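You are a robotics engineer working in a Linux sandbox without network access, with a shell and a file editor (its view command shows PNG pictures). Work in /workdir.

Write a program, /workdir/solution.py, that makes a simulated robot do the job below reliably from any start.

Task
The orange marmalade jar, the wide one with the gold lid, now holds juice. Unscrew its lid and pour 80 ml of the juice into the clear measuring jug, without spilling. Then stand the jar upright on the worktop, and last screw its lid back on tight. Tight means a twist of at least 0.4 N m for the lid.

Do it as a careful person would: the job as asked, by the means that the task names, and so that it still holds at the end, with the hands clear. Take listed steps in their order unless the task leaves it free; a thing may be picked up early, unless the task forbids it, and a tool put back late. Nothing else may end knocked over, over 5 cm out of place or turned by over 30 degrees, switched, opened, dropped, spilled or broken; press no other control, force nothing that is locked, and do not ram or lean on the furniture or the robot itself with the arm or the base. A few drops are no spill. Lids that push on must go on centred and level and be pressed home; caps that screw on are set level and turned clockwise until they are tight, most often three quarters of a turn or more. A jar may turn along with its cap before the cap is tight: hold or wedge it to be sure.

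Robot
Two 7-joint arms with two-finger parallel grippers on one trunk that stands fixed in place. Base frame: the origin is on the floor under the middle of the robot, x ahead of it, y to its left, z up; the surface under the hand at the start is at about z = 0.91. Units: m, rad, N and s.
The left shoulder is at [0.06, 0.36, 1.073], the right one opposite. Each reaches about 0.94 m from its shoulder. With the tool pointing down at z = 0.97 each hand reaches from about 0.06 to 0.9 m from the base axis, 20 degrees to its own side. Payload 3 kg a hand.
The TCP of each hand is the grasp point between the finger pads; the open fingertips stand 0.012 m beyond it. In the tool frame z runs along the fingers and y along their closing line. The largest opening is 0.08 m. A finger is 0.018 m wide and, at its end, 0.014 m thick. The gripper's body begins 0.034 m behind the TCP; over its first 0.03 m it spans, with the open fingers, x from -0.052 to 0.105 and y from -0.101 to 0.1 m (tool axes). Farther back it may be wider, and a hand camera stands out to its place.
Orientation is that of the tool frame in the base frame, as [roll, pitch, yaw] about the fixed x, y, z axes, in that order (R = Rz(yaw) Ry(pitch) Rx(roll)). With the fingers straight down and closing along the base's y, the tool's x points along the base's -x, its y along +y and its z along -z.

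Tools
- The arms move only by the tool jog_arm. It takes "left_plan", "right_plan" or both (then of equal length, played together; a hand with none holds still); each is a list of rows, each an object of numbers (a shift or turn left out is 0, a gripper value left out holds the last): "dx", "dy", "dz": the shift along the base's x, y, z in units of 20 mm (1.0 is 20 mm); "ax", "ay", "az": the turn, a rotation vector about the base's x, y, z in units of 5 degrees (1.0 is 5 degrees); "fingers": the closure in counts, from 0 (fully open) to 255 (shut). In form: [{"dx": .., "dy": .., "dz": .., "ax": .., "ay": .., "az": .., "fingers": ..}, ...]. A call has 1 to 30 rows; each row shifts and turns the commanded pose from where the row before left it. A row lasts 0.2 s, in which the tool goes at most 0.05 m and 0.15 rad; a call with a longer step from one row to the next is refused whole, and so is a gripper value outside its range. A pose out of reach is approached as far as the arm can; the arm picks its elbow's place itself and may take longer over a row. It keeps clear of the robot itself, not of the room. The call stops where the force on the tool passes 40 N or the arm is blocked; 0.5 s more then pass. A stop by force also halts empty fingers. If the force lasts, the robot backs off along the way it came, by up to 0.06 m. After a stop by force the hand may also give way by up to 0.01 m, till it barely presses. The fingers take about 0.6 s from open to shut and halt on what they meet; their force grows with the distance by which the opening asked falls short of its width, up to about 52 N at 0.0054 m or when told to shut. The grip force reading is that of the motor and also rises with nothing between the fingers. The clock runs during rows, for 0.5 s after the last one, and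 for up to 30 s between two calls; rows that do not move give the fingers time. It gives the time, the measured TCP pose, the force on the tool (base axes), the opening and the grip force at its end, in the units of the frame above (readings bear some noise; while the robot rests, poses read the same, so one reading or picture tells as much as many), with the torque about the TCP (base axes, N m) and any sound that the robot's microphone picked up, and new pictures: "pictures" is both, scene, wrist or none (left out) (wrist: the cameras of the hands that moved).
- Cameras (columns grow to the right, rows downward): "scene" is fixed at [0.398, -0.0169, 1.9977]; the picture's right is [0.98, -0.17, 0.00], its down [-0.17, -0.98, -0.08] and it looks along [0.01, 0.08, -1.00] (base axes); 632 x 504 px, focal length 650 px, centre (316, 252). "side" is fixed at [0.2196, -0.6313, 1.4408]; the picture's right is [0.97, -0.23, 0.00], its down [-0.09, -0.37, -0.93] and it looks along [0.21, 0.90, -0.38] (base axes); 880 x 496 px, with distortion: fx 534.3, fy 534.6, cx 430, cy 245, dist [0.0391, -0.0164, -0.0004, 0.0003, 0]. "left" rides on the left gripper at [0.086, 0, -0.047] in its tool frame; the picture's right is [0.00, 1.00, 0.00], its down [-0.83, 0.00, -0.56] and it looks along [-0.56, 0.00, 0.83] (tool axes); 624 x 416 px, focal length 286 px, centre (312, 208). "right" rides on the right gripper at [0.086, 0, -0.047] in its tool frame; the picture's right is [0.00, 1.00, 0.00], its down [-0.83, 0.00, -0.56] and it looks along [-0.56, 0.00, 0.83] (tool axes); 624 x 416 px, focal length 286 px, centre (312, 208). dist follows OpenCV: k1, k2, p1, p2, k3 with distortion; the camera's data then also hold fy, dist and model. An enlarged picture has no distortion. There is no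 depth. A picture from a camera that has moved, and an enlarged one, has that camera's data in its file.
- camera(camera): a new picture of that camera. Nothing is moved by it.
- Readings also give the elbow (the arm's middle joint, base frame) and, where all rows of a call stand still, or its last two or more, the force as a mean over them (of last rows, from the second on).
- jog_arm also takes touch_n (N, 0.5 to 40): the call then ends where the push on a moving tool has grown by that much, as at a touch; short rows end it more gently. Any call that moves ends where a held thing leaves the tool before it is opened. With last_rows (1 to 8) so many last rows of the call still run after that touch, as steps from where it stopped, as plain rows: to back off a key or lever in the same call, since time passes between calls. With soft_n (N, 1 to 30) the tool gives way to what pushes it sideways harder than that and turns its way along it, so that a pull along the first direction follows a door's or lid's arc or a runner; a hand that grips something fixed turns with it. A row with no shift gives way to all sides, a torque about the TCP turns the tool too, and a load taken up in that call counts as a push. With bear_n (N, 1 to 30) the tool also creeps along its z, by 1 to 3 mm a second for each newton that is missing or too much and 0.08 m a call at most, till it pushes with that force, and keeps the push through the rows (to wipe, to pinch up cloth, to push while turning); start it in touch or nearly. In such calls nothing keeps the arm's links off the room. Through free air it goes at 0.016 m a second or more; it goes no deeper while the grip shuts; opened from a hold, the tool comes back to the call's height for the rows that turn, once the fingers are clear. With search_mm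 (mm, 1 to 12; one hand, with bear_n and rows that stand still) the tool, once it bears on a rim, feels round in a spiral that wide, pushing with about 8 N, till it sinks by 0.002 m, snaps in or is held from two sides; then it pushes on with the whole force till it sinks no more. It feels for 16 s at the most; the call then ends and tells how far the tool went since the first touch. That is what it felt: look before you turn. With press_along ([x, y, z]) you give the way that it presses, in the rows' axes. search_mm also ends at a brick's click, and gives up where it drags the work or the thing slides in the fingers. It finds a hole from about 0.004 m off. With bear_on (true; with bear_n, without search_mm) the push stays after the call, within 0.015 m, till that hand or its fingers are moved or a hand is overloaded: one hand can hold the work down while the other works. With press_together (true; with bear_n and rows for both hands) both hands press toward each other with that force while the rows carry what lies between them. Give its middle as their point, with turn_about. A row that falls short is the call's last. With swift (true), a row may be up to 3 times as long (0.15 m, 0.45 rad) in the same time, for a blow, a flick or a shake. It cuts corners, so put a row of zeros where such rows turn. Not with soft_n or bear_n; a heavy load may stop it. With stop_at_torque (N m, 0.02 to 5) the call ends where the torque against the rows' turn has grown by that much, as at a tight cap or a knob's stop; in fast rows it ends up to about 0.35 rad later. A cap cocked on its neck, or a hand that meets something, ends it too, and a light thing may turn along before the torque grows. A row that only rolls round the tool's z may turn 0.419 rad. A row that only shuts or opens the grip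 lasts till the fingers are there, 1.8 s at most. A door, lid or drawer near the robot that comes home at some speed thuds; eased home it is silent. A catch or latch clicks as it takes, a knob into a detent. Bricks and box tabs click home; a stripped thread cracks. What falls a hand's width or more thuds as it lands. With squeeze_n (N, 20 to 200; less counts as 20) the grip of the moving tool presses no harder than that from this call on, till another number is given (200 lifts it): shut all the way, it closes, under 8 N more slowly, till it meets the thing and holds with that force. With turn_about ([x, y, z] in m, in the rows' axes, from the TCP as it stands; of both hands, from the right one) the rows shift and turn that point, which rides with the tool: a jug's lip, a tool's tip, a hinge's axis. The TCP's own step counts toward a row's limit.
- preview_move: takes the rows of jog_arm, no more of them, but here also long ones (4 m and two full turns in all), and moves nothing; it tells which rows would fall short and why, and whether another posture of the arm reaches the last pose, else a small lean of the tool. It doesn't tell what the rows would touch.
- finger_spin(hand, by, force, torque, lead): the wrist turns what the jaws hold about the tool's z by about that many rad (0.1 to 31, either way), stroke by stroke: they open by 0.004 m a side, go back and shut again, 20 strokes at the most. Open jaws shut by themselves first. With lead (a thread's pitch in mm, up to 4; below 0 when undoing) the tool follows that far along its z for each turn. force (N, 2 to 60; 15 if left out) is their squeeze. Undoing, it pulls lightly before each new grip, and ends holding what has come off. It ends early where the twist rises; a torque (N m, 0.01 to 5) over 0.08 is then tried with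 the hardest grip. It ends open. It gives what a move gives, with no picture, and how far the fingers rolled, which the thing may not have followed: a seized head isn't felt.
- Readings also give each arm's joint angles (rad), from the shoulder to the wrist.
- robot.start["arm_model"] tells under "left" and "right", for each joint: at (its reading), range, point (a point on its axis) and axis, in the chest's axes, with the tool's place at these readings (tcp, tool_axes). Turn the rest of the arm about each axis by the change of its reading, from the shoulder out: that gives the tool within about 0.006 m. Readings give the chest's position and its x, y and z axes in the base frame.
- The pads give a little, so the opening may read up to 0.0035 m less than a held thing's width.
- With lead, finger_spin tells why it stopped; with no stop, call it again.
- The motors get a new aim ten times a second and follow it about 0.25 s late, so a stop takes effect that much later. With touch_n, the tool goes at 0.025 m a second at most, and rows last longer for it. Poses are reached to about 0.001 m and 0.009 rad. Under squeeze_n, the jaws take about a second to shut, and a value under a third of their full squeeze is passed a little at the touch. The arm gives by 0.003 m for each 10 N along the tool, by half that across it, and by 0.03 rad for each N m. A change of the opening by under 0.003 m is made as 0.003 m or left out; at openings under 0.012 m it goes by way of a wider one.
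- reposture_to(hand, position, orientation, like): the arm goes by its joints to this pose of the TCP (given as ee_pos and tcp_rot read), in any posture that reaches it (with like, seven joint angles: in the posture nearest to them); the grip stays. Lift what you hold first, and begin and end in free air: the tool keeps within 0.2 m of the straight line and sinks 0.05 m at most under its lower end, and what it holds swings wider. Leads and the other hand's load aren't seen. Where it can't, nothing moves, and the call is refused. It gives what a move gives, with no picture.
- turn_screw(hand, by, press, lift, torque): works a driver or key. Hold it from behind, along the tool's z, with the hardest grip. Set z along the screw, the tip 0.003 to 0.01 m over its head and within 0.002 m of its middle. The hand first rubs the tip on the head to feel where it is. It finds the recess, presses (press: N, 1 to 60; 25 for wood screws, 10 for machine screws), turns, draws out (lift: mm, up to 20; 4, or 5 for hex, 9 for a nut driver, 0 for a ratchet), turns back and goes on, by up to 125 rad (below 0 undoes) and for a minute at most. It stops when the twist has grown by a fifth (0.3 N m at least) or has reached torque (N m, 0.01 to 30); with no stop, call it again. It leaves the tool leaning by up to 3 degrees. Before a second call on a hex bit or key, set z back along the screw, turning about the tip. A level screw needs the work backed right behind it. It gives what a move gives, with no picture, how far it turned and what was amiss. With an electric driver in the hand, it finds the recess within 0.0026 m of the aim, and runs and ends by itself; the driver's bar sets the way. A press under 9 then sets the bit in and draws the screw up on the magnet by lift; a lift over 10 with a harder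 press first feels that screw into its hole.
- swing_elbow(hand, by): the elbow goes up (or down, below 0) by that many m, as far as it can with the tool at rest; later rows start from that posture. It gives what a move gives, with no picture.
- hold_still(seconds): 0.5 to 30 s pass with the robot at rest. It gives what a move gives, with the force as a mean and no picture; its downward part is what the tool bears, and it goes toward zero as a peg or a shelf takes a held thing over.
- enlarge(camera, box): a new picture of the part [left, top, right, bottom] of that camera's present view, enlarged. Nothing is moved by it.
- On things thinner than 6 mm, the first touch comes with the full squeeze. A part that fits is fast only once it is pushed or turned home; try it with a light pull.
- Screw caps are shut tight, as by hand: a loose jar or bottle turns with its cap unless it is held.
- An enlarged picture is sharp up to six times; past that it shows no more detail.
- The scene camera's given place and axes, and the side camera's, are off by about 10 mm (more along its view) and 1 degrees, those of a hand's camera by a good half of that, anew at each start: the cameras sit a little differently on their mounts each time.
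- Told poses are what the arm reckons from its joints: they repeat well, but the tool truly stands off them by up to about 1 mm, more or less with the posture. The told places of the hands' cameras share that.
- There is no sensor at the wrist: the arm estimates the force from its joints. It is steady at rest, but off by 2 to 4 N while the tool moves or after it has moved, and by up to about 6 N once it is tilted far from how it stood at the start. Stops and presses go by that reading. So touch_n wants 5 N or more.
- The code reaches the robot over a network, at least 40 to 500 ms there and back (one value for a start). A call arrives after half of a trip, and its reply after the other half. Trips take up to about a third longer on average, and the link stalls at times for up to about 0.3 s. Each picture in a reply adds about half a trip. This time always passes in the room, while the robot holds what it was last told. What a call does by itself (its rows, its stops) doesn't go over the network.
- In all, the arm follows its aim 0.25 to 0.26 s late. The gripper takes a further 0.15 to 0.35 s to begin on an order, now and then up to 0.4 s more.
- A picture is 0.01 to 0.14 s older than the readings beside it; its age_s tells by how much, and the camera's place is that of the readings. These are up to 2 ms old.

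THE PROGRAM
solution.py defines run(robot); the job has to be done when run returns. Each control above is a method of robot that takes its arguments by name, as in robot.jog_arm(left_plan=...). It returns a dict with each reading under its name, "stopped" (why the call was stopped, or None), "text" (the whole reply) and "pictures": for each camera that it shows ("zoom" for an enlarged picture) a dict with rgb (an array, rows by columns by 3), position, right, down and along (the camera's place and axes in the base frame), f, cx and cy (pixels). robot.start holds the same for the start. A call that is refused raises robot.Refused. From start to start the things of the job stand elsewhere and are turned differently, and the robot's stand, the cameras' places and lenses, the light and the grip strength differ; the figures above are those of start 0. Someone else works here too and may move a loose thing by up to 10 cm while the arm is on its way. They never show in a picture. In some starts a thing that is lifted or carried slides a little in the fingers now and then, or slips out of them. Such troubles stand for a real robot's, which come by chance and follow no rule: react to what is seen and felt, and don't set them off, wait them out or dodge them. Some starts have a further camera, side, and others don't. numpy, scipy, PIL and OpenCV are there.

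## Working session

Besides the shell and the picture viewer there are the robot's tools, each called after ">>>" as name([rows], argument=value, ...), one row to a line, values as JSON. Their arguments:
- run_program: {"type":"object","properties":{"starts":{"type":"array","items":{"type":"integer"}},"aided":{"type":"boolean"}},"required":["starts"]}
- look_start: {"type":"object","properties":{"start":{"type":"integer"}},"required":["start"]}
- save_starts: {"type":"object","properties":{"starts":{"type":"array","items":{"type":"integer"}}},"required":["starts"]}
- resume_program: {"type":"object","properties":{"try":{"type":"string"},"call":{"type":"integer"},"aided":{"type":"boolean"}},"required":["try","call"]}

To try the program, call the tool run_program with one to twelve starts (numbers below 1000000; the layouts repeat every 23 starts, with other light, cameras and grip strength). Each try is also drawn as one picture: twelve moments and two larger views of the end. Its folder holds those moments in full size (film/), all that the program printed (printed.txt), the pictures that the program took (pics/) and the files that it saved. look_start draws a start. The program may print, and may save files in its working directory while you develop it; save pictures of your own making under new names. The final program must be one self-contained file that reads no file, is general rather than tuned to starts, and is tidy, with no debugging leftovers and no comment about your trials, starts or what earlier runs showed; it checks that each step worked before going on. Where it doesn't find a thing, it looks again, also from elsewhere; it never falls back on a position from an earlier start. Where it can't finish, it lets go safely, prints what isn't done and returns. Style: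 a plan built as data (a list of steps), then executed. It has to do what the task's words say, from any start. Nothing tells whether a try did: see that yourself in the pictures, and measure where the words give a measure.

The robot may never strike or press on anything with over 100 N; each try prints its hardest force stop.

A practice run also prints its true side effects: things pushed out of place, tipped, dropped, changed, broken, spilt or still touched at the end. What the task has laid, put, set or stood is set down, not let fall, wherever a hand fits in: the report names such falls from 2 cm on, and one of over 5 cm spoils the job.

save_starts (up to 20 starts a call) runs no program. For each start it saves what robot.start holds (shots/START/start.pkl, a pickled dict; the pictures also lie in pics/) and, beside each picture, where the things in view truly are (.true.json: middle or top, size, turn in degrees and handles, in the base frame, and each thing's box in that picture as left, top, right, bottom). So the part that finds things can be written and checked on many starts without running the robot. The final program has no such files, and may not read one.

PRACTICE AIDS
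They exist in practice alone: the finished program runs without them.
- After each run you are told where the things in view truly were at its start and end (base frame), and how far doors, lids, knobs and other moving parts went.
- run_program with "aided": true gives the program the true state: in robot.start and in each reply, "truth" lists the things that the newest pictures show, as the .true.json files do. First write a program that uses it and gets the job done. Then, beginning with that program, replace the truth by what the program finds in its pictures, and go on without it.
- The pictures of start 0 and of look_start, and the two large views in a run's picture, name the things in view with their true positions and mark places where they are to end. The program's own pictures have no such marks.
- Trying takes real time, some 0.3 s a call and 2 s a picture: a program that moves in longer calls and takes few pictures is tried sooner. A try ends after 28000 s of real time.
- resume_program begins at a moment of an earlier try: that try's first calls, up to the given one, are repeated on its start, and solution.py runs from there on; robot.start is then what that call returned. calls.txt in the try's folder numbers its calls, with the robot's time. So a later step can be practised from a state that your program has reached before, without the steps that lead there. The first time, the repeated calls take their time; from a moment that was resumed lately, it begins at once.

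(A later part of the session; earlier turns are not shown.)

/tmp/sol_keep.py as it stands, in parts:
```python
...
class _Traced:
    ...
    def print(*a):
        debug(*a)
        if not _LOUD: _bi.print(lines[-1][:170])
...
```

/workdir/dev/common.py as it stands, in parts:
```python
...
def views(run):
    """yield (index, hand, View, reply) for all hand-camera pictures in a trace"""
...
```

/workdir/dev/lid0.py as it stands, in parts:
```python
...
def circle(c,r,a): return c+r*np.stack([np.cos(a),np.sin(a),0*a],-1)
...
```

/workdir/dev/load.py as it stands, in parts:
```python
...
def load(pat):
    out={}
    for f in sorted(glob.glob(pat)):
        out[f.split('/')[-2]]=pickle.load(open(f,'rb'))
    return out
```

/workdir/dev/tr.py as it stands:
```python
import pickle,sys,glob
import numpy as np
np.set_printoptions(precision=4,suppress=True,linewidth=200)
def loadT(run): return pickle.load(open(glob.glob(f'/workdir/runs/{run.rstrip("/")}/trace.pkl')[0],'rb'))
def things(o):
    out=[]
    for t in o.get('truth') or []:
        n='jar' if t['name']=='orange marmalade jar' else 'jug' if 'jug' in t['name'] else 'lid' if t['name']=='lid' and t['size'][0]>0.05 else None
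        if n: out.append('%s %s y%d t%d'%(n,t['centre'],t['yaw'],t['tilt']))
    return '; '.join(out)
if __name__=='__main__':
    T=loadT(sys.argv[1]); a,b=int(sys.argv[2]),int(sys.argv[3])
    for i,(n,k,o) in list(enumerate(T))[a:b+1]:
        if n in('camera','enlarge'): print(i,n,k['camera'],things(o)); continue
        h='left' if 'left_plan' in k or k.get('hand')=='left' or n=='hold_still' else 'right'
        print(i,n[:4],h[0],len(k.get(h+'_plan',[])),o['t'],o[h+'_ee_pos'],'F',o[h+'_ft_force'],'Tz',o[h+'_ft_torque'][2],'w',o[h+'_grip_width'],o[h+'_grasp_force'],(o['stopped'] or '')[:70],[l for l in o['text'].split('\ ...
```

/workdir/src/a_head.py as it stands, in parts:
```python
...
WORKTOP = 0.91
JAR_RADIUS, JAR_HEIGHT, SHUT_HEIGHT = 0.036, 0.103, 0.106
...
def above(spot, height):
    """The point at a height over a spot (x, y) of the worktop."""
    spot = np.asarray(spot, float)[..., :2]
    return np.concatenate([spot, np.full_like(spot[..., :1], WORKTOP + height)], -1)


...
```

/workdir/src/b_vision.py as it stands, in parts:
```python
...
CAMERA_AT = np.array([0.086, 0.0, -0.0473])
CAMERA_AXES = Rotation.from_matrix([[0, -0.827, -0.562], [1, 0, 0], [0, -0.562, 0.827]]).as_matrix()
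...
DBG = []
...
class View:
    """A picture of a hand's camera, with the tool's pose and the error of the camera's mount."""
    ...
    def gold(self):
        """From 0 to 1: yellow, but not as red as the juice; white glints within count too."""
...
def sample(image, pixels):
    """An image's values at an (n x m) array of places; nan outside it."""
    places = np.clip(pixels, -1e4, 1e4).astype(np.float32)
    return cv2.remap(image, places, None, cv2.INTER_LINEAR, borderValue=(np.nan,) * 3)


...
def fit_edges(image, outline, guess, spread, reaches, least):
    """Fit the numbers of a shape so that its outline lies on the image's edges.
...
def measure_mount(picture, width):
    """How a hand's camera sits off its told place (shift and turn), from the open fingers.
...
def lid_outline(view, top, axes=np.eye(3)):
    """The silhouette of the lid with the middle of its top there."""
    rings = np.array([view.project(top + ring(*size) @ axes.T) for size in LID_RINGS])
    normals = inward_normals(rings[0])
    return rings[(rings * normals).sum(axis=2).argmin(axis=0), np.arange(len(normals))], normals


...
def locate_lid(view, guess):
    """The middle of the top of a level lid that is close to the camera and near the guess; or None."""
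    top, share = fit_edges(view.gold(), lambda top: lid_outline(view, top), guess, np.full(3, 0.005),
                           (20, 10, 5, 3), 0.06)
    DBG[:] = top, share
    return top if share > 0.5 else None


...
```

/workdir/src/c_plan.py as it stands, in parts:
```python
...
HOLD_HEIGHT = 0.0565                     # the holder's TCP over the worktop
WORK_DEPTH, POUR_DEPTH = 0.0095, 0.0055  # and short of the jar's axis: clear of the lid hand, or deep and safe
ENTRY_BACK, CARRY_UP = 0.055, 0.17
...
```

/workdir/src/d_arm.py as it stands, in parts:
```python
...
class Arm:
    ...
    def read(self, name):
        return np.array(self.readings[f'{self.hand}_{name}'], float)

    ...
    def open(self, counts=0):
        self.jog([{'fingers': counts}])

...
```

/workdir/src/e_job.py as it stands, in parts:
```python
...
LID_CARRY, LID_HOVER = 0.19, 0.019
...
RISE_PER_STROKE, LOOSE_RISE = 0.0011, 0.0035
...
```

>>> run_program(starts=[212,213,214,215,216,217,218,219,220,221,222,223])

```text
start 212: the program ran to its end; ended at 404 s after 187 calls; force stops 0; side effects: none; picture: runs/045_start212/film.png
truly, at the start (base frame, m): orange marmalade jar middle [0.477, -0.148, 0.961], turned -93.0 degrees; measuring jug middle [0.437, 0.065, 0.982], turned -39.0 degrees; main worktop top [0.69, 0.186, 0.91], turned 90.0 degrees; blender plug middle [0.58, 0.247, 0.978], turned 0.0 degrees; lid middle [0.565, -0.203, 1.004], turned 110.0 degrees; lid middle [0.477, -0.148, 1.009], turned -93.0 degrees; spice jar middle [0.565, -0.203, 0.96], turned 110.0 degrees
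truly, at the end (base frame, m): orange marmalade jar middle [0.393, -0.18, 0.961], turned -92.0 degrees; measuring jug middle [0.437, 0.065, 0.982], turned -39.0 degrees; main worktop top [0.69, 0.186, 0.91], turned 90.0 degrees; lid middle [0.393, -0.18, 1.009], turned -89.0 degrees; lid middle [0.565, -0.203, 1.004], turned 110.0 degrees; spice jar middle [0.565, -0.203, 0.96], turned 110.0 degrees; salt shaker middle [0.65, -0.273, 0.954], turned 90.0 degrees; blender rotor middle [0.643, -0.046, 0.942], turned to 0.0 degrees (shut 0.0, open 360.0); front right burner knob middle [0.567, -0.515, 0.926], turned to 230.0 degrees (shut 0.0, open 245.0)
truly, parts that move: blender rotor turns from 0 (shut) to 360 (open) degrees: 0 at the start, 0 to 0 on the way, 0 at the end; front right burner knob turns from 0 (shut) to 245 (open) degrees: 230 at the start, 230 to 230 on the way, 230 at the end; back right burner knob turns from 0 (shut) to 245 (open) degrees: 0 at the start, 0 to 0 on the way, 0 at the end
Done: 80 ml poured, and the jar is shut.

start 213: the program ran to its end; ended at 399 s after 195 calls; force stops 0; side effects: none; picture: runs/045_start213/film.png
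truly, at the start (base frame, m): orange marmalade jar middle [0.419, 0.163, 0.961], turned 139.0 degrees; measuring jug middle [0.343, 0.385, 0.982], turned -78.0 degrees; main worktop top [0.69, 0.236, 0.91], turned 90.0 degrees; lid middle [0.565, -0.105, 1.004], turned 110.0 degrees; lid middle [0.419, 0.163, 1.009], turned 139.0 degrees; spice jar middle [0.565, -0.105, 0.96], turned 110.0 degrees; blender rotor middle [0.643, 0.004, 0.942], turned to 0.0 degrees (shut 0.0, open 360.0); blender plug middle [0.58, 0.297, 0.978], turned 0.0 degrees; salt shaker middle [0.65, -0.175, 0.954], turned 90.0 degrees; dial middle [0.57, 0.68, 0.958], turned to 0.0 degrees (shut 0.0, open 355.0)
truly, at the end (base frame, m): orange marmalade jar middle [0.42, 0.061, 0.961], turned 138.0 degrees; measuring jug middle [0.343, 0.385, 0.982], turned -78.0 degrees; main worktop top [0.69, 0.236, 0.91], turned 90.0 degrees; lid middle [0.42, 0.061, 1.01], turned -117.0 degrees; lid middle [0.565, -0.105, 1.004], turned 110.0 degrees; spice jar middle [0.565, -0.105, 0.96], turned 110.0 degrees; blender rotor middle [0.643, 0.004, 0.942], turned to 0.0 degrees (shut 0.0, open 360.0); blender plug middle [0.58, 0.297, 0.978], turned 0.0 degrees; front right burner knob middle [0.567, -0.465, 0.926], turned to 230.0 degrees (shut 0.0, open 245.0); salt shaker middle [0.65, -0.175, 0.954], turned 90.0 degrees; back right burner knob middle [0.567, -0.565, 0.926], turned to 0.0 degrees (shut 0.0, open 245.0)
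truly, parts that move: blender rotor turns from 0 (shut) to 360 (open) degrees: 0 at the start, 0 to 0 on the way, 0 at the end; dial turns from 0 (shut) to 355 (open) degrees: 0 at the start, 0 to 0 on the way, 0 at the end; front right burner knob turns from 0 (shut) to 245 (open) degrees: 230 at the start, 230 to 230 on the way, 230 at the end; back right burner knob turns from 0 (shut) to 245 (open) degrees: 0 at the start, 0 to 0 on the way, 0 at the end
Done: 80 ml poured, and the jar is shut.

start 214: the program ran to its end; ended at 390 s after 190 calls; force stops 0; side effects: none; picture: runs/045_start214/film.png
truly, at the start (base frame, m): orange marmalade jar middle [0.658, -0.111, 0.961], turned 74.0 degrees; measuring jug middle [0.41, 0.117, 0.982], turned -140.0 degrees; main worktop top [0.79, 0.086, 0.91], turned 90.0 degrees; lid middle [0.658, -0.111, 1.009], turned 74.0 degrees; lid middle [0.665, -0.215, 1.004], turned 110.0 degrees; blender plug middle [0.68, 0.147, 0.978], turned 0.0 degrees; spice jar middle [0.665, -0.215, 0.96], turned 110.0 degrees
truly, at the end (base frame, m): orange marmalade jar middle [0.51, -0.12, 0.961], turned 73.0 degrees; measuring jug middle [0.41, 0.117, 0.982], turned -140.0 degrees; main worktop top [0.79, 0.086, 0.91], turned 90.0 degrees; lid middle [0.51, -0.12, 1.009], turned 162.0 degrees; lid middle [0.665, -0.215, 1.004], turned 110.0 degrees; spice jar middle [0.665, -0.215, 0.96], turned 110.0 degrees; blender rotor middle [0.743, -0.146, 0.942], turned to 0.0 degrees (shut 0.0, open 360.0); blender plug middle [0.68, 0.147, 0.978], turned 0.0 degrees; salt shaker middle [0.75, -0.285, 0.954], turned 90.0 degrees
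truly, parts that move: blender rotor turns from 0 (shut) to 360 (open) degrees: 0 at the start, 0 to 0 on the way, 0 at the end; blender button slides from 0 (shut) to 3 (open) mm: -0 at the start, -0 to -0 on the way, -0 at the end
Done: 78 ml poured, and the jar is shut.

start 215: the program ran to its end; ended at 476 s after 215 calls; force stops 0; side effects: none; picture: runs/045_start215/film.png
truly, at the start (base frame, m): orange marmalade jar middle [0.55, -0.035, 0.961], turned 154.0 degrees; measuring jug middle [0.315, 0.3, 0.982], turned -39.0 degrees; main worktop top [0.69, 0.136, 0.91], turned 90.0 degrees; blender plug middle [0.58, 0.197, 0.978], turned 0.0 degrees; lid middle [0.55, -0.035, 1.009], turned 154.0 degrees; lid middle [0.565, -0.284, 1.004], turned 110.0 degrees; dial middle [0.57, 0.58, 0.958], turned to 0.0 degrees (shut 0.0, open 355.0); spice jar middle [0.565, -0.284, 0.96], turned 110.0 degrees; kitchen timer middle [0.57, 0.58, 0.927], turned 30.0 degrees
truly, at the end (base frame, m): orange marmalade jar middle [0.483, -0.027, 0.961], turned 153.0 degrees; measuring jug middle [0.315, 0.3, 0.982], turned -39.0 degrees; main worktop top [0.69, 0.136, 0.91], turned 90.0 degrees; lid middle [0.483, -0.027, 1.01], turned -119.0 degrees; blender rotor middle [0.643, -0.096, 0.942], turned to 0.0 degrees (shut 0.0, open 360.0); blender plug middle [0.58, 0.197, 0.978], turned 0.0 degrees; lid middle [0.565, -0.284, 1.004], turned 110.0 degrees; spice jar middle [0.565, -0.284, 0.96], turned 110.0 degrees; front right burner knob middle [0.567, -0.565, 0.926], turned to 230.0 degrees (shut 0.0, open 245.0); salt shaker middle [0.65, -0.354, 0.954], turned 90.0 degrees
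truly, parts that move: dial turns from 0 (shut) to 355 (open) degrees: 0 at the start, 0 to 0 on the way, 0 at the end; blender rotor turns from 0 (shut) to 360 (open) degrees: 0 at the start, 0 to 0 on the way, 0 at the end; blender button slides from 0 (shut) to 3 (open) mm: -0 at the start, -0 to -0 on the way, -0 at the end; front right burner knob turns from 0 (shut) to 245 (open) degrees: 230 at the start, 230 to 230 on the way, 230 at the end
Done: 81 ml poured, and the jar is shut.

start 216: the program ran to its end; ended at 357 s after 179 calls; force stops 0; side effects: none; picture: runs/045_start216/film.png
truly, at the start (base frame, m): orange marmalade jar middle [0.349, -0.02, 0.961], turned 155.0 degrees; measuring jug middle [0.388, 0.538, 0.982], turned 64.0 degrees; main worktop top [0.69, 0.186, 0.91], turned 90.0 degrees; blender plug middle [0.58, 0.247, 0.978], turned 0.0 degrees; lid middle [0.565, -0.119, 1.004], turned 110.0 degrees; lid middle [0.349, -0.02, 1.009], turned 155.0 degrees; spice jar middle [0.565, -0.119, 0.96], turned 110.0 degrees; dial middle [0.57, 0.63, 0.958], turned to 0.0 degrees (shut 0.0, open 355.0); kitchen timer middle [0.57, 0.63, 0.927], turned 30.0 degrees; blender rotor middle [0.643, -0.046, 0.942], turned to 0.0 degrees (shut 0.0, open 360.0); salt shaker middle [0.65, -0.189, 0.954], turned 90.0 degrees
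truly, at the end (base frame, m): orange marmalade jar middle [0.35, -0.02, 0.961], turned 161.0 degrees; measuring jug middle [0.388, 0.538, 0.982], turned 64.0 degrees; main worktop top [0.69, 0.186, 0.91], turned 90.0 degrees; lid middle [0.35, -0.02, 1.01], turned -108.0 degrees; lid middle [0.565, -0.119, 1.004], turned 110.0 degrees; spice jar middle [0.565, -0.119, 0.96], turned 110.0 degrees; blender rotor middle [0.643, -0.046, 0.942], turned to 0.0 degrees (shut 0.0, open 360.0); blender plug middle [0.58, 0.247, 0.978], turned 0.0 degrees; front right burner knob middle [0.567, -0.515, 0.926], turned to 230.0 degrees (shut 0.0, open 245.0); salt shaker middle [0.65, -0.189, 0.954], turned 90.0 degrees
truly, parts that move: dial turns from 0 (shut) to 355 (open) degrees: 0 at the start, 0 to 0 on the way, 0 at the end; blender rotor turns from 0 (shut) to 360 (open) degrees: 0 at the start, 0 to 0 on the way, 0 at the end; front right burner knob turns from 0 (shut) to 245 (open) degrees: 230 at the start, 230 to 230 on the way, 230 at the end
Done: 80 ml poured, and the jar is shut.

start 217: the program ran to its end; ended at 420 s after 189 calls; force stops 0; side effects: none; picture: runs/045_start217/film.png
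truly, at the start (base frame, m): orange marmalade jar middle [0.419, -0.161, 0.961], turned -67.0 degrees; measuring jug middle [0.402, 0.183, 0.982], turned 54.0 degrees; main worktop top [0.69, 0.186, 0.91], turned 90.0 degrees; lid middle [0.419, -0.161, 1.009], turned -67.0 degrees; blender plug middle [0.58, 0.247, 0.978], turned 0.0 degrees; lid middle [0.674, -0.28, 1.004], turned 110.0 degrees; spice jar middle [0.674, -0.28, 0.96], turned 110.0 degrees
truly, at the end (base frame, m): orange marmalade jar middle [0.36, -0.149, 0.961], turned -67.0 degrees; measuring jug middle [0.402, 0.183, 0.982], turned 54.0 degrees; main worktop top [0.69, 0.186, 0.91], turned 90.0 degrees; lid middle [0.36, -0.149, 1.009], turned 17.0 degrees; blender rotor middle [0.643, -0.046, 0.942], turned to 0.0 degrees (shut 0.0, open 360.0); front right burner knob middle [0.567, -0.515, 0.926], turned to 230.0 degrees (shut 0.0, open 245.0); lid middle [0.674, -0.28, 1.004], turned 110.0 degrees; spice jar middle [0.674, -0.28, 0.96], turned 110.0 degrees; back right burner knob middle [0.567, -0.615, 0.926], turned to 0.0 degrees (shut 0.0, open 245.0)
truly, parts that move: blender rotor turns from 0 (shut) to 360 (open) degrees: 0 at the start, 0 to 0 on the way, 0 at the end; front right burner knob turns from 0 (shut) to 245 (open) degrees: 230 at the start, 230 to 230 on the way, 230 at the end; back right burner knob turns from 0 (shut) to 245 (open) degrees: 0 at the start, 0 to 0 on the way, 0 at the end
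Done: 78 ml poured, and the jar is shut.

start 218: the program ran to its end; ended at 465 s after 265 calls; force stops 0; side effects: none; picture: runs/045_start218/film.png
truly, at the start (base frame, m): orange marmalade jar middle [0.275, -0.057, 0.961], turned -105.0 degrees; measuring jug middle [0.323, 0.103, 0.982], turned -21.0 degrees; main worktop top [0.69, 0.186, 0.91], turned 90.0 degrees; lid middle [0.565, -0.223, 1.004], turned 110.0 degrees; lid middle [0.275, -0.057, 1.009], turned -105.0 degrees; spice jar middle [0.565, -0.223, 0.96], turned 110.0 degrees; blender plug middle [0.58, 0.247, 0.978], turned 0.0 degrees; blender rotor middle [0.643, -0.046, 0.942], turned to 0.0 degrees (shut 0.0, open 360.0)
truly, at the end (base frame, m): orange marmalade jar middle [0.303, -0.119, 0.961], turned -111.0 degrees; measuring jug middle [0.323, 0.103, 0.982], turned -21.0 degrees; main worktop top [0.69, 0.186, 0.91], turned 90.0 degrees; lid middle [0.303, -0.119, 1.009], turned -97.0 degrees; lid middle [0.565, -0.223, 1.004], turned 110.0 degrees; spice jar middle [0.565, -0.223, 0.96], turned 110.0 degrees; front right burner knob middle [0.567, -0.515, 0.926], turned to 230.0 degrees (shut 0.0, open 245.0); back right burner knob middle [0.567, -0.615, 0.926], turned to 0.0 degrees (shut 0.0, open 245.0)
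truly, parts that move: blender rotor turns from 0 (shut) to 360 (open) degrees: 0 at the start, 0 to 0 on the way, 0 at the end; front right burner knob turns from 0 (shut) to 245 (open) degrees: 230 at the start, 230 to 230 on the way, 230 at the end; back right burner knob turns from 0 (shut) to 245 (open) degrees: 0 at the start, 0 to 0 on the way, 0 at the end
Could not screw the lid on tight: the lid is not to be seen where it was.
Done: 79 ml poured, and the jar is shut.

start 219: the program ran to its end; ended at 366 s after 186 calls; force stops 0; side effects: none; picture: runs/045_start219/film.png
truly, at the start (base frame, m): orange marmalade jar middle [0.427, -0.165, 0.961], turned 28.0 degrees; measuring jug middle [0.365, 0.248, 0.982], turned 28.0 degrees; main worktop top [0.74, 0.136, 0.91], turned 90.0 degrees; blender plug middle [0.63, 0.197, 0.978], turned 0.0 degrees; lid middle [0.427, -0.165, 1.009], turned 28.0 degrees; lid middle [0.615, -0.384, 1.004], turned 110.0 degrees; spice jar middle [0.615, -0.384, 0.96], turned 110.0 degrees
truly, at the end (base frame, m): orange marmalade jar middle [0.419, -0.125, 0.961], turned 21.0 degrees; measuring jug middle [0.365, 0.248, 0.982], turned 28.0 degrees; main worktop top [0.74, 0.136, 0.91], turned 90.0 degrees; lid middle [0.419, -0.125, 1.01], turned 118.0 degrees; lid middle [0.615, -0.384, 1.004], turned 110.0 degrees; blender rotor middle [0.693, -0.096, 0.942], turned to 0.0 degrees (shut 0.0, open 360.0); spice jar middle [0.615, -0.384, 0.96], turned 110.0 degrees; blender plug middle [0.63, 0.197, 0.978], turned 0.0 degrees
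truly, parts that move: blender rotor turns from 0 (shut) to 360 (open) degrees: 0 at the start, 0 to 0 on the way, 0 at the end; blender button slides from 0 (shut) to 3 (open) mm: -0 at the start, -0 to -0 on the way, -0 at the end; front right burner knob turns from 0 (shut) to 245 (open) degrees: 230 at the start, 230 to 230 on the way, 230 at the end
Done: 81 ml poured, and the jar is shut.

start 220: the program ran to its end; ended at 355 s after 187 calls; force stops 0; side effects: none; picture: runs/045_start220/film.png
truly, at the start (base frame, m): orange marmalade jar middle [0.274, -0.198, 0.961], turned 119.0 degrees; measuring jug middle [0.36, 0.351, 0.982], turned 85.0 degrees; main worktop top [0.69, 0.186, 0.91], turned 90.0 degrees; lid middle [0.663, -0.28, 1.004], turned 110.0 degrees; blender plug middle [0.58, 0.247, 0.978], turned 0.0 degrees; spice jar middle [0.663, -0.28, 0.96], turned 110.0 degrees; lid middle [0.274, -0.198, 1.009], turned 119.0 degrees
truly, at the end (base frame, m): orange marmalade jar middle [0.333, -0.145, 0.961], turned 120.0 degrees; measuring jug middle [0.36, 0.351, 0.982], turned 85.0 degrees; main worktop top [0.69, 0.186, 0.91], turned 90.0 degrees; lid middle [0.333, -0.145, 1.009], turned 130.0 degrees; front right burner knob middle [0.567, -0.515, 0.926], turned to 230.0 degrees (shut 0.0, open 245.0); blender rotor middle [0.643, -0.046, 0.942], turned to 0.0 degrees (shut 0.0, open 360.0); lid middle [0.663, -0.28, 1.004], turned 110.0 degrees; back right burner knob middle [0.567, -0.615, 0.926], turned to 0.0 degrees (shut 0.0, open 245.0)
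truly, parts that move: blender rotor turns from 0 (shut) to 360 (open) degrees: 0 at the start, 0 to 0 on the way, 0 at the end; front right burner knob turns from 0 (shut) to 245 (open) degrees: 230 at the start, 230 to 230 on the way, 230 at the end; back right burner knob turns from 0 (shut) to 245 (open) degrees: 0 at the start, 0 to 0 on the way, 0 at the end; dial turns from 0 (shut) to 355 (open) degrees: 0 at the start, 0 to 0 on the way, 0 at the end
Done: 79 ml poured, and the jar is shut.

start 221: the program ran to its end; ended at 313 s after 169 calls; force stops 0; side effects: none; picture: runs/045_start221/film.png
truly, at the start (base frame, m): orange marmalade jar middle [0.39, -0.144, 0.961], turned -5.0 degrees; measuring jug middle [0.513, 0.113, 0.982], turned 25.0 degrees; main worktop top [0.79, -0.014, 0.91], turned 90.0 degrees; lid middle [0.39, -0.144, 1.009], turned -5.0 degrees; blender plug middle [0.68, 0.047, 0.978], turned 0.0 degrees; lid middle [0.665, -0.312, 1.004], turned 110.0 degrees; spice jar middle [0.665, -0.312, 0.96], turned 110.0 degrees
truly, at the end (base frame, m): orange marmalade jar middle [0.39, -0.144, 0.961], turned -4.0 degrees; measuring jug middle [0.513, 0.113, 0.982], turned 25.0 degrees; main worktop top [0.79, -0.014, 0.91], turned 90.0 degrees; lid middle [0.39, -0.144, 1.01], turned 87.0 degrees; lid middle [0.665, -0.312, 1.004], turned 110.0 degrees; spice jar middle [0.665, -0.312, 0.96], turned 110.0 degrees; blender plug middle [0.68, 0.047, 0.978], turned 0.0 degrees
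truly, parts that move: blender rotor turns from 0 (shut) to 360 (open) degrees: 0 at the start, 0 to 0 on the way, 0 at the end; dial turns from 0 (shut) to 355 (open) degrees: 0 at the start, 0 to 0 on the way, 0 at the end
Done: 79 ml poured, and the jar is shut.

start 222: the program ran to its end; ended at 357 s after 180 calls; force stops 0; side effects: none; picture: runs/045_start222/film.png
truly, at the start (base frame, m): orange marmalade jar middle [0.484, 0.02, 0.961], turned -49.0 degrees; measuring jug middle [0.331, 0.339, 0.982], turned 60.0 degrees; main worktop top [0.69, 0.186, 0.91], turned 90.0 degrees; lid middle [0.484, 0.02, 1.009], turned -49.0 degrees; lid middle [0.481, -0.28, 1.004], turned 110.0 degrees; blender rotor middle [0.643, -0.046, 0.942], turned to 0.0 degrees (shut 0.0, open 360.0); spice jar middle [0.481, -0.28, 0.96], turned 110.0 degrees; blender plug middle [0.58, 0.247, 0.978], turned 0.0 degrees; salt shaker middle [0.566, -0.35, 0.954], turned 90.0 degrees
truly, at the end (base frame, m): orange marmalade jar middle [0.483, 0.02, 0.961], turned -42.0 degrees; measuring jug middle [0.331, 0.339, 0.982], turned 60.0 degrees; main worktop top [0.69, 0.186, 0.91], turned 90.0 degrees; lid middle [0.483, 0.02, 1.009], turned 39.0 degrees; blender rotor middle [0.643, -0.046, 0.942], turned to 0.0 degrees (shut 0.0, open 360.0); blender plug middle [0.58, 0.247, 0.978], turned 0.0 degrees; lid middle [0.481, -0.28, 1.004], turned 110.0 degrees; spice jar middle [0.481, -0.28, 0.96], turned 110.0 degrees; salt shaker middle [0.566, -0.35, 0.954], turned 90.0 degrees; front right burner knob middle [0.567, -0.515, 0.926], turned to 230.0 degrees (shut 0.0, open 245.0); back right burner knob middle [0.567, -0.615, 0.926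], turned to 0.0 degrees (shut 0.0, open 245.0)
truly, parts that move: blender rotor turns from 0 (shut) to 360 (open) degrees: 0 at the start, 0 to 0 on the way, 0 at the end; front right burner knob turns from 0 (shut) to 245 (open) degrees: 230 at the start, 230 to 230 on the way, 230 at the end; back right burner knob turns from 0 (shut) to 245 (open) degrees: 0 at the start, 0 to 0 on the way, 0 at the end; blender button slides from 0 (shut) to 3 (open) mm: -0 at the start, -0 to -0 on the way, -0 at the end; dial turns from 0 (shut) to 355 (open) degrees: 0 at the start, 0 to 0 on the way, 0 at the end
Done: 78 ml poured, and the jar is shut.

start 223: the program ran to its end; ended at 355 s after 179 calls; force stops 0; side effects: none; picture: runs/045_start223/film.png
truly, at the start (base frame, m): orange marmalade jar middle [0.384, -0.036, 0.961], turned 2.0 degrees; measuring jug middle [0.49, 0.178, 0.982], turned 180.0 degrees; main worktop top [0.74, 0.186, 0.91], turned 90.0 degrees; lid middle [0.384, -0.036, 1.009], turned 2.0 degrees; lid middle [0.615, -0.218, 1.004], turned 110.0 degrees; blender plug middle [0.63, 0.247, 0.978], turned 0.0 degrees; spice jar middle [0.615, -0.218, 0.96], turned 110.0 degrees
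truly, at the end (base frame, m): orange marmalade jar middle [0.385, -0.032, 0.961], turned 7.0 degrees; measuring jug middle [0.49, 0.178, 0.982], turned -180.0 degrees; main worktop top [0.74, 0.186, 0.91], turned 90.0 degrees; lid middle [0.385, -0.032, 1.009], turned 107.0 degrees; lid middle [0.615, -0.218, 1.004], turned 110.0 degrees; spice jar middle [0.615, -0.218, 0.96], turned 110.0 degrees; blender rotor middle [0.693, -0.046, 0.942], turned to 0.0 degrees (shut 0.0, open 360.0); blender plug middle [0.63, 0.247, 0.978], turned 0.0 degrees; front right burner knob middle [0.617, -0.515, 0.926], turned to 230.0 degrees (shut 0.0, open 245.0)
truly, parts that move: front right burner knob turns from 0 (shut) to 245 (open) degrees: 230 at the start, 230 to 230 on the way, 230 at the end; blender rotor turns from 0 (shut) to 360 (open) degrees: 0 at the start, 0 to 0 on the way, 0 at the end
Done: 82 ml poured, and the jar is shut.
```

```bash
cd /workdir/runs/045_start218; ls pics/*.png | tail -22 | xargs -n1 basename | tr '\n' ' '; echo; python3 - <<'E'
import glob,cv2,numpy as np
fs=sorted(glob.glob('pics/*.png'))[-20:]
ims=[]
for f in fs:
    im=cv2.resize(cv2.imread(f),(374,250),interpolation=cv2.INTER_AREA); cv2.putText(im,f[5:-4],(5,18),0,.6,(0,0,255),2); ims.append(im)
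cv2.imwrite('/tmp/m.png',np.vstack([np.hstack(ims[i:i+5]) for i in range(0,20,5)]))
E
awk 'NR>=125{printf "%s:%s:%s ",$1,$2,substr($4,1,3)}' calls.txt
```

```text
112_left.png 114_left.png 123_left.png 125_left.png 134_left.png 137_right.png 141_left.png 147_left.png 151_left.png 153_right.png 155_right.png 163_left.png 170_right.png 205_left.png 211_left.png 214_left.png 217_left.png 219_right.png 221_right.png 251_left.png 257_right.png 300_left.png 
125:232.7:jog 126:232.8:cam 127:233.8:jog 128:235.3:jog 129:236.9:jog 130:240.3:jog 131:246.1:jog 132:249.2:jog 133:249.2:cam 134:250.2:jog 135:253.3:jog 136:254.4:jog 137:255.8:jog 138:256.7:jog 139:256.8:cam 140:257.8:jog 141:259.2:jog 142:260.9:jog 143:262.3:jog 144:263.6:jog 145:265.0:jog 146:266.4:jog 147:267.7:jog 148:269.0:jog 149:271.0:jog 150:275.6:jog 151:277.2:jog 152:278.6:jog 153:279.9:jog 154:281.3:jog 155:282.6:jog 156:284.0:jog 157:285.3:jog 158:286.9:jog 159:291.4:jog 160:293.1:jog 161:294.4:jog 162:295.8:jog 163:297.1:jog 164:298.5:jog 165:299.8:jog 166:301.0:jog 167:302.1:jog 168:303.3:jog 169:304.4:jog 170:306.9:jog 171:306.9:cam 172:307.7:jog 173:310.7:jog 174:311.6:jog 175:315.4:jog 176:315.4:cam 177:316.5:jog 178:317.5:hol 179:317.6:cam 180:318.6:jog 181:320.2:jog 182:320.3:cam 183:324.1:jog 184:324.1:cam 185:325.8:jog 186:325.9:cam 187:326.9:jog 188:328.4:jog 189:330.0:jog 190:331.4:jog 191:332.1:jog 192:333.2:jog 193:334.2:jog 194:335.9:jog 195:340.0:jog 196:341.3:jog 197:342.1:jog 198:344.1:jog 199:348.6:jog 200:350.3:jog 201:354.4:jog 202:355.8:jog 203:356.5:jog 204:358.5:jog 205:363.1:jog 206:364.7:jog 207:368.9:jog 208:370.2:jog 209:371.4:jog 210:373.1:jog 211:374.0:jog 212:377.1:jog 213:377.2:cam 214:378.2:jog 215:381.3:jog 216:382.9:jog 217:384.2:jog 218:385.2:jog 219:385.2:cam 220:386.3:jog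 221:387.7:jog 222:389.4:jog 223:390.7:jog 224:392.1:jog 225:393.4:jog 226:394.8:jog 227:396.1:jog 228:397.5:jog 229:399.3:jog 230:403.8:jog 231:405.5:jog 232:406.9:jog 233:408.2:jog 234:409.6:jog 235:410.9:jog 236:412.2:jog 237:413.6:jog 238:415.4:jog 239:419.9:jog 240:421.6:jog 241:423.0:jog 242:424.4:jog 243:425.7:jog 244:427.1:jog 245:428.4:jog 246:429.6:jog 247:430.7:jog 248:431.9:jog 249:433.0:jog 250:434.2:jog 251:436.7:jog 252:441.2:jog 253:442.2:jog 254:444.0:jog 255:445.2:jog 256:446.3:jog 257:447.5:jog 258:448.6:jog 259:448.8:cam 260:449.6:jog 261:452.6:jog 262:458.3:jog 263:459.4:jog 264:461.1:jog 265:464.5:jog 
```

View /tmp/m.png

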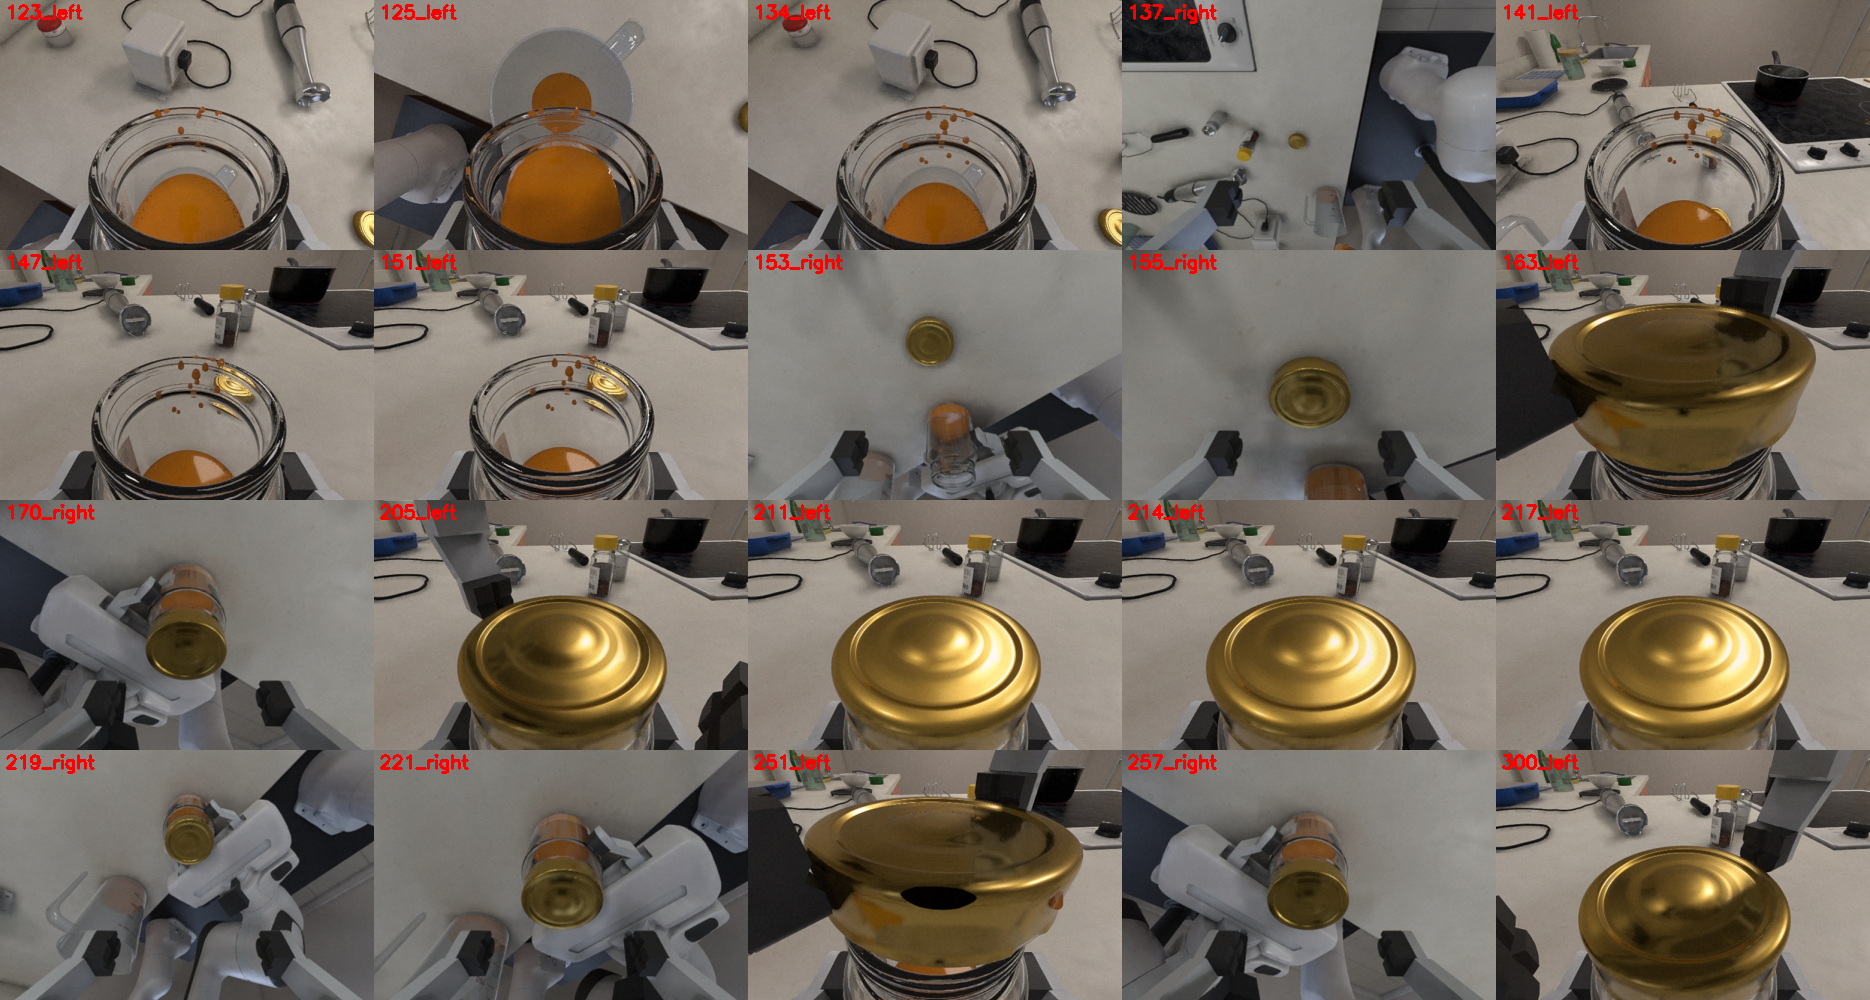

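```bash
cd /workdir/dev; cat common.py | head -20; cat ../runs/045_start218/pics/205_left.json; cat > t57.py <<'E'
from common import *
import json
def pic(f):
    j=json.load(open(f[:-4]+'.json')); return dict(rgb=cv2.imread(f)[:,:,::-1].copy(),f=j['f'],cx=j['cx'],cy=j['cy']),j
def lastviews(run):
    fs=sorted(glob.glob(f'/workdir/runs/{run}/pics/*_left.png'))
    p,_=pic(fs[1]); mount,sh=measure_mount(p,0.0801)
    return fs,mount
def check(f,mount):
    p,j=pic(f); axes=np.array([j['right'],j['down'],j['along']]).T; tool=Rotation.from_matrix(axes@CAMERA_AXES.T).as_matrix(); tcp=np.array(j['position'])-tool@CAMERA_AT
    v=View(p,tcp,tool,mount); g=above(tcp+WORK_DEPTH*tool[:,2],SHUT_HEIGHT+LOOSE_RISE/2)
    r=locate_lid(v,g); top,share=DBG; px=lid_outline(v,top)[0]; inside=np.isfinite(sample(v.grey,px[None])).mean()
    im=v.rgb.astype(np.uint8).copy(); go=np.dstack([v.gold()*255]*3).astype(np.uint8)
    for q in px: cv2.circle(im,(int(q[0]),int(q[1])),2,(255,0,0),-1)
    return share,inside,1000*(top-g),np.vstack([im,go])
if __name__=='__main__':
    fs,mount=lastviews('045_start218'); print(mount); ims=[]
    for n in (205,211,300):
        s,i,o,im=check(f'/workdir/runs/045_start218/pics/{n}_left.png',mount); print(n,s,i,o); ims.append(im)
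    cv2.imwrite('/tmp/m.png',cv2.resize(np.hstack(ims)[:,:,::-1],None,fx=.7,fy=.7))
    for run in sorted(glob.glob('/workdir/runs/04[45]_*')):
        run=run.split('/')[-1]; fs,mount=lastviews(run); s,i,o,_=check(fs[-1],mount); print(run,round(s,2),round(i,2),o.round(1))
E
python3 t57.py
```

```text
import sys,glob
src=''.join(open(f).read() for f in sorted(glob.glob('/workdir/src/[a-e]_*.py')))
exec(compile(src,'src','exec'))
from tr import loadT
np.set_printoptions(precision=4,suppress=True,linewidth=200)
def views(run):
    """yield (index, hand, View, reply) for all hand-camera pictures in a trace"""
    T=loadT(run); rd=dict(T[0][2]); 
    mount={h:measure_mount(rd['pictures'][h],rd[h+'_grip_width'])[0] for h in('left','right')}
    out={}
    for i,(n,k,o) in enumerate(T):
        rd.update(o)
        if n in('camera','enlarge') and k['camera'] in mount:
            h=k['camera']; p=o['pictures'][h if n=='camera' else 'zoom']
            v=View(p,np.array(rd[h+'_ee_pos']),Rotation.from_euler('xyz',rd[h+'_tcp_rot']).as_matrix(),mount[h]); v.hand=h; v.reply=o; v.rd=dict(rd)
            out[i]=v
    return out
def truth(o,name):
    for t in o.get('truth') or []:
        if name=='jar' and t['name']=='orange marmalade jar' or name=='jug' and 'jug' in t['name'] or name=='lid' and t['name']=='lid' and t['size'][0]>0.05: return t
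{"position": [0.2487, -0.1118, 1.0525], "right": [-0.1123, -0.9937, 0.0006], "down": [-0.5584, 0.0626, -0.8272], "along": [0.822, -0.0932, -0.5618], "f": 285.6, "cx": 312.0, "cy": 208.0, "age_s": 0.104}[-0.0005 -0.0042  0.0146 -0.     -0.0014 -0.0027]
205 0.5138888888888888 0.8472222222222222 [ 0.4143  0.2655 -0.7413]
211 0.625 0.8333333333333334 [ 0.4296  0.2377 -1.0251]
300 0.5138888888888888 0.8194444444444444 [-0.1934  0.1226 -0.9298]
044_start200 0.81 1.0 [ 0.2 -0.  -1.3]
044_start201 0.79 1.0 [-0.1  0.2 -0.8]
044_start202 0.71 1.0 [ 0.2  0.1 -0.7]
044_start203 0.88 1.0 [-0.9 -0.4 -0.6]
044_start204 0.71 1.0 [-0.9  0.6 -0.9]
044_start205 0.54 1.0 [-0.9 -0.3 -1.3]
044_start206 0.6 0.92 [ 0.2 -0.2 -1.1]
044_start207 0.83 1.0 [ 0.3 -0.3 -1.3]
044_start208 0.76 1.0 [ 0.3  0.3 -2. ]
044_start209 0.76 1.0 [ 0.2 -0.3 -0.9]
044_start210 0.83 1.0 [ 0.8 -0.7 -0.8]
044_start211 0.0 0.31 [0. 0. 0.]
045_start212 0.85 1.0 [ 0.2 -0.8 -0.4]
045_start213 0.97 1.0 [ 1.7  0.6 -0.4]
045_start214 0.81 1.0 [ 0.2  0.2 -0.1]
045_start215 0.75 0.93 [ 0.7  0.3 -0.6]
045_start216 0.82 1.0 [-0.5 -0.4 -1. ]
045_start217 0.76 1.0 [ 0.1 -0.3 -1.1]
045_start218 0.51 0.82 [-0.2  0.1 -0.9]
045_start219 0.72 1.0 [-0.2 -0.1 -0.4]
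045_start220 0.61 1.0 [-0.3 -0.3 -1. ]
045_start221 0.81 1.0 [ 0.5 -0.  -0.8]
045_start222 0.71 1.0 [ 0.1 -0.  -2.1]
045_start223 0.79 1.0 [ 0.7 -0.4 -1.1]
```

View /tmp/m.png

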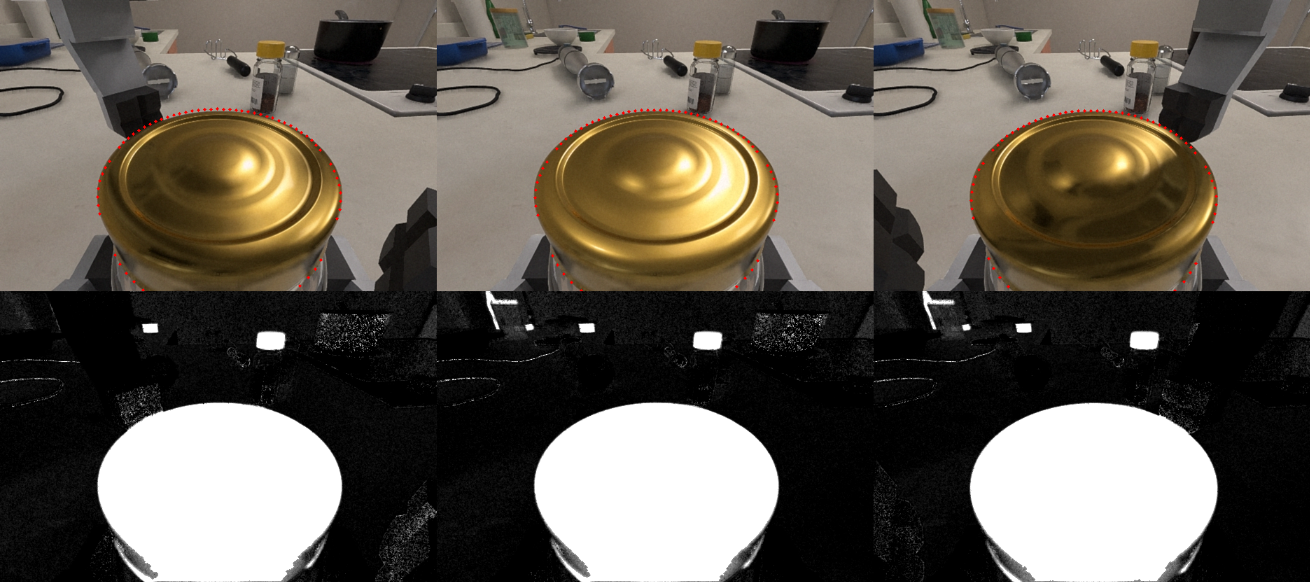

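```bash
cd /workdir/dev; cat > t58.py <<'E'
from common import *
import re,pickle
from multiprocessing import Pool
def one(run):
    try: V=views(run)
    except Exception as e: return []
    L=open(f'/workdir/runs/{run}/log.txt').read(); out=[]
    st={a:int(i) for i,a in re.findall(r'\[(\d+)\] == (\w+)',L)[::-1]}
    if 'screw' not in st or 'Could' in L: return []
    hover=int(re.search(r'\[(\d+)\] lid off',L).group(1)); shut=int(re.search(r'\[(\d+)\] shut off',L).group(1))
    for i,v in V.items():
        if v.hand!='left' or v.tcp[2]>WORKTOP+HOLD_HEIGHT+0.01 or i>shut: continue
        back=WORK_DEPTH
        if i<st['unscrew'] : back+=ENTRY_BACK
        kind='hover' if i==hover else 'shut' if i==shut else 'first' if i<st['unscrew']+3 else 'open'
        g=above(v.tcp+back*v.tool[:,2],SHUT_HEIGHT+(LID_HOVER if kind=='hover' else 0.001))
        gold=v.gold(); r=[]
        for reaches in ((20,10,5,3),(20,10,5,4),(20,10,5,5)):
            top,share=fit_edges(gold,lambda t: lid_outline(v,t),g,np.full(3,0.005),reaches,0.06)
            ins=np.isfinite(sample(v.grey,lid_outline(v,top)[0][None])).mean()
            r+= [share,ins,*(1000*(top-g))]
        out.append((run,i,kind,r))
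    return out
if __name__=='__main__':
    runs=[f.split('/')[-2] for p in ('038','039','041','042','043') for f in sorted(glob.glob(f'/workdir/runs/{p}_*/log.txt'))]
    with Pool(2) as P: R=sum(P.map(one,runs),[])
    pickle.dump(R,open('/tmp/t58.pkl','wb'))
    for kind in('first','hover','shut','open'):
        A=np.array([r[3] for r in R if r[2]==kind]); print(kind,len(A))
        for k in range(3):
            s=A[:,5*k]; n=s/A[:,5*k+1].clip(.6); print('  ',k,np.percentile(s,[0,5,50,95,100]).round(2),np.percentile(n,[0,5,50,95,100]).round(2),(A[:,5*k+2:5*k+5]-A[:,2:5]).std(0).round(2),(A[:,5*k+2:5*k+5]-A[:,2:5]).mean(0).round(2))
E
time python3 t58.py
cd ../runs; python3 - <<'E'
import glob,re,numpy as np
L=''.join(open(f).read() for p in('038','039','041','042','043') for f in glob.glob(p+'_*/log.txt') if 'Giving' not in open(f).read())
for name,pat in (('gauge',r'\] gauge \S+ \S+ (\S+)'),('still',r'still (\S+)'),('jug',r'\] jug \[.*?\] (\S+)'),('open jar',r'open jar \[.*?\] \[.*?\] (\S+)'),('loose',r'loose lid \[.*?\] (\S+)'),('loose share',r'loose lid \[.*?\] \S+ (\S+)')):
    a=np.sort(np.array(re.findall(pat,L),float)); print(name,len(a),a[:12].round(2),np.median(a))
E
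```

```text
first 108
   0 [0.64 0.75 0.93 0.99 1.  ] [0.74 0.76 0.93 0.99 1.  ] [0. 0. 0.] [0. 0. 0.]
   1 [0.68 0.82 0.96 1.   1.  ] [0.79 0.83 0.96 1.   1.  ] [0.03 0.02 0.02] [-0.02  0.    0.03]
   2 [0.76 0.88 0.98 1.   1.  ] [0.85 0.89 0.98 1.   1.  ] [0.06 0.03 0.03] [-0.03  0.    0.04]
hover 54
   0 [0.35 0.61 0.74 0.83 0.85] [0.35 0.61 0.74 0.83 0.85] [0. 0. 0.] [0. 0. 0.]
   1 [0.46 0.65 0.81 0.89 0.92] [0.46 0.65 0.81 0.89 0.92] [0.03 0.09 0.04] [-0.01  0.01  0.02]
   2 [0.51 0.68 0.85 0.92 0.94] [0.51 0.68 0.85 0.92 0.94] [0.06 0.12 0.06] [-0.02  0.    0.03]
shut 54
   0 [0.57 0.68 0.81 0.88 0.89] [0.67 0.69 0.81 0.88 0.89] [0. 0. 0.] [0. 0. 0.]
   1 [0.62 0.76 0.89 0.95 0.96] [0.74 0.78 0.89 0.95 0.96] [0.01 0.01 0.03] [-0.02 -0.    0.04]
   2 [0.76 0.82 0.93 0.99 0.99] [0.78 0.87 0.94 0.99 0.99] [0.02 0.02 0.04] [-0.03 -0.    0.08]
open 270
   0 [0.   0.   0.06 0.29 0.51] [0.   0.   0.06 0.29 0.51] [0. 0. 0.] [0. 0. 0.]
   1 [0.   0.   0.07 0.33 0.56] [0.   0.   0.07 0.33 0.56] [1.92 1.17 1.42] [ 0.16 -0.12 -0.19]
   2 [0.   0.   0.07 0.35 0.57] [0.   0.   0.07 0.35 0.57] [2.04 1.28 1.63] [ 0.19 -0.19 -0.2 ]
gauge 262 [0.51 0.51 0.53 0.53 0.6  0.6  0.6  0.62 0.62 0.62 0.62 0.62] 1.0
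still 139 [0.   0.02 0.08 0.12 0.12 0.13 0.13 0.13 0.13 0.13 0.14 0.14] 0.1949
jug 196 [0.19 0.19 0.26 0.28 0.29 0.3  0.3  0.32 0.33 0.33 0.33 0.35] 0.52605
open jar 126 [0.59 0.62 0.67 0.68 0.72 0.74 0.76 0.78 0.8  0.8  0.81 0.81] 0.8793
loose 58 [0.84 0.86 0.87 0.94 0.94 0.94 0.94 0.94 0.95 0.95 0.95 0.95] 0.9696499999999999
loose share 58 [0.6  0.65 0.67 0.68 0.79 0.89 0.97 0.97 0.99 1.   1.   1.  ] 1.0
real	0m42.644s
user	1m16.184s
sys	0m6.448s
```

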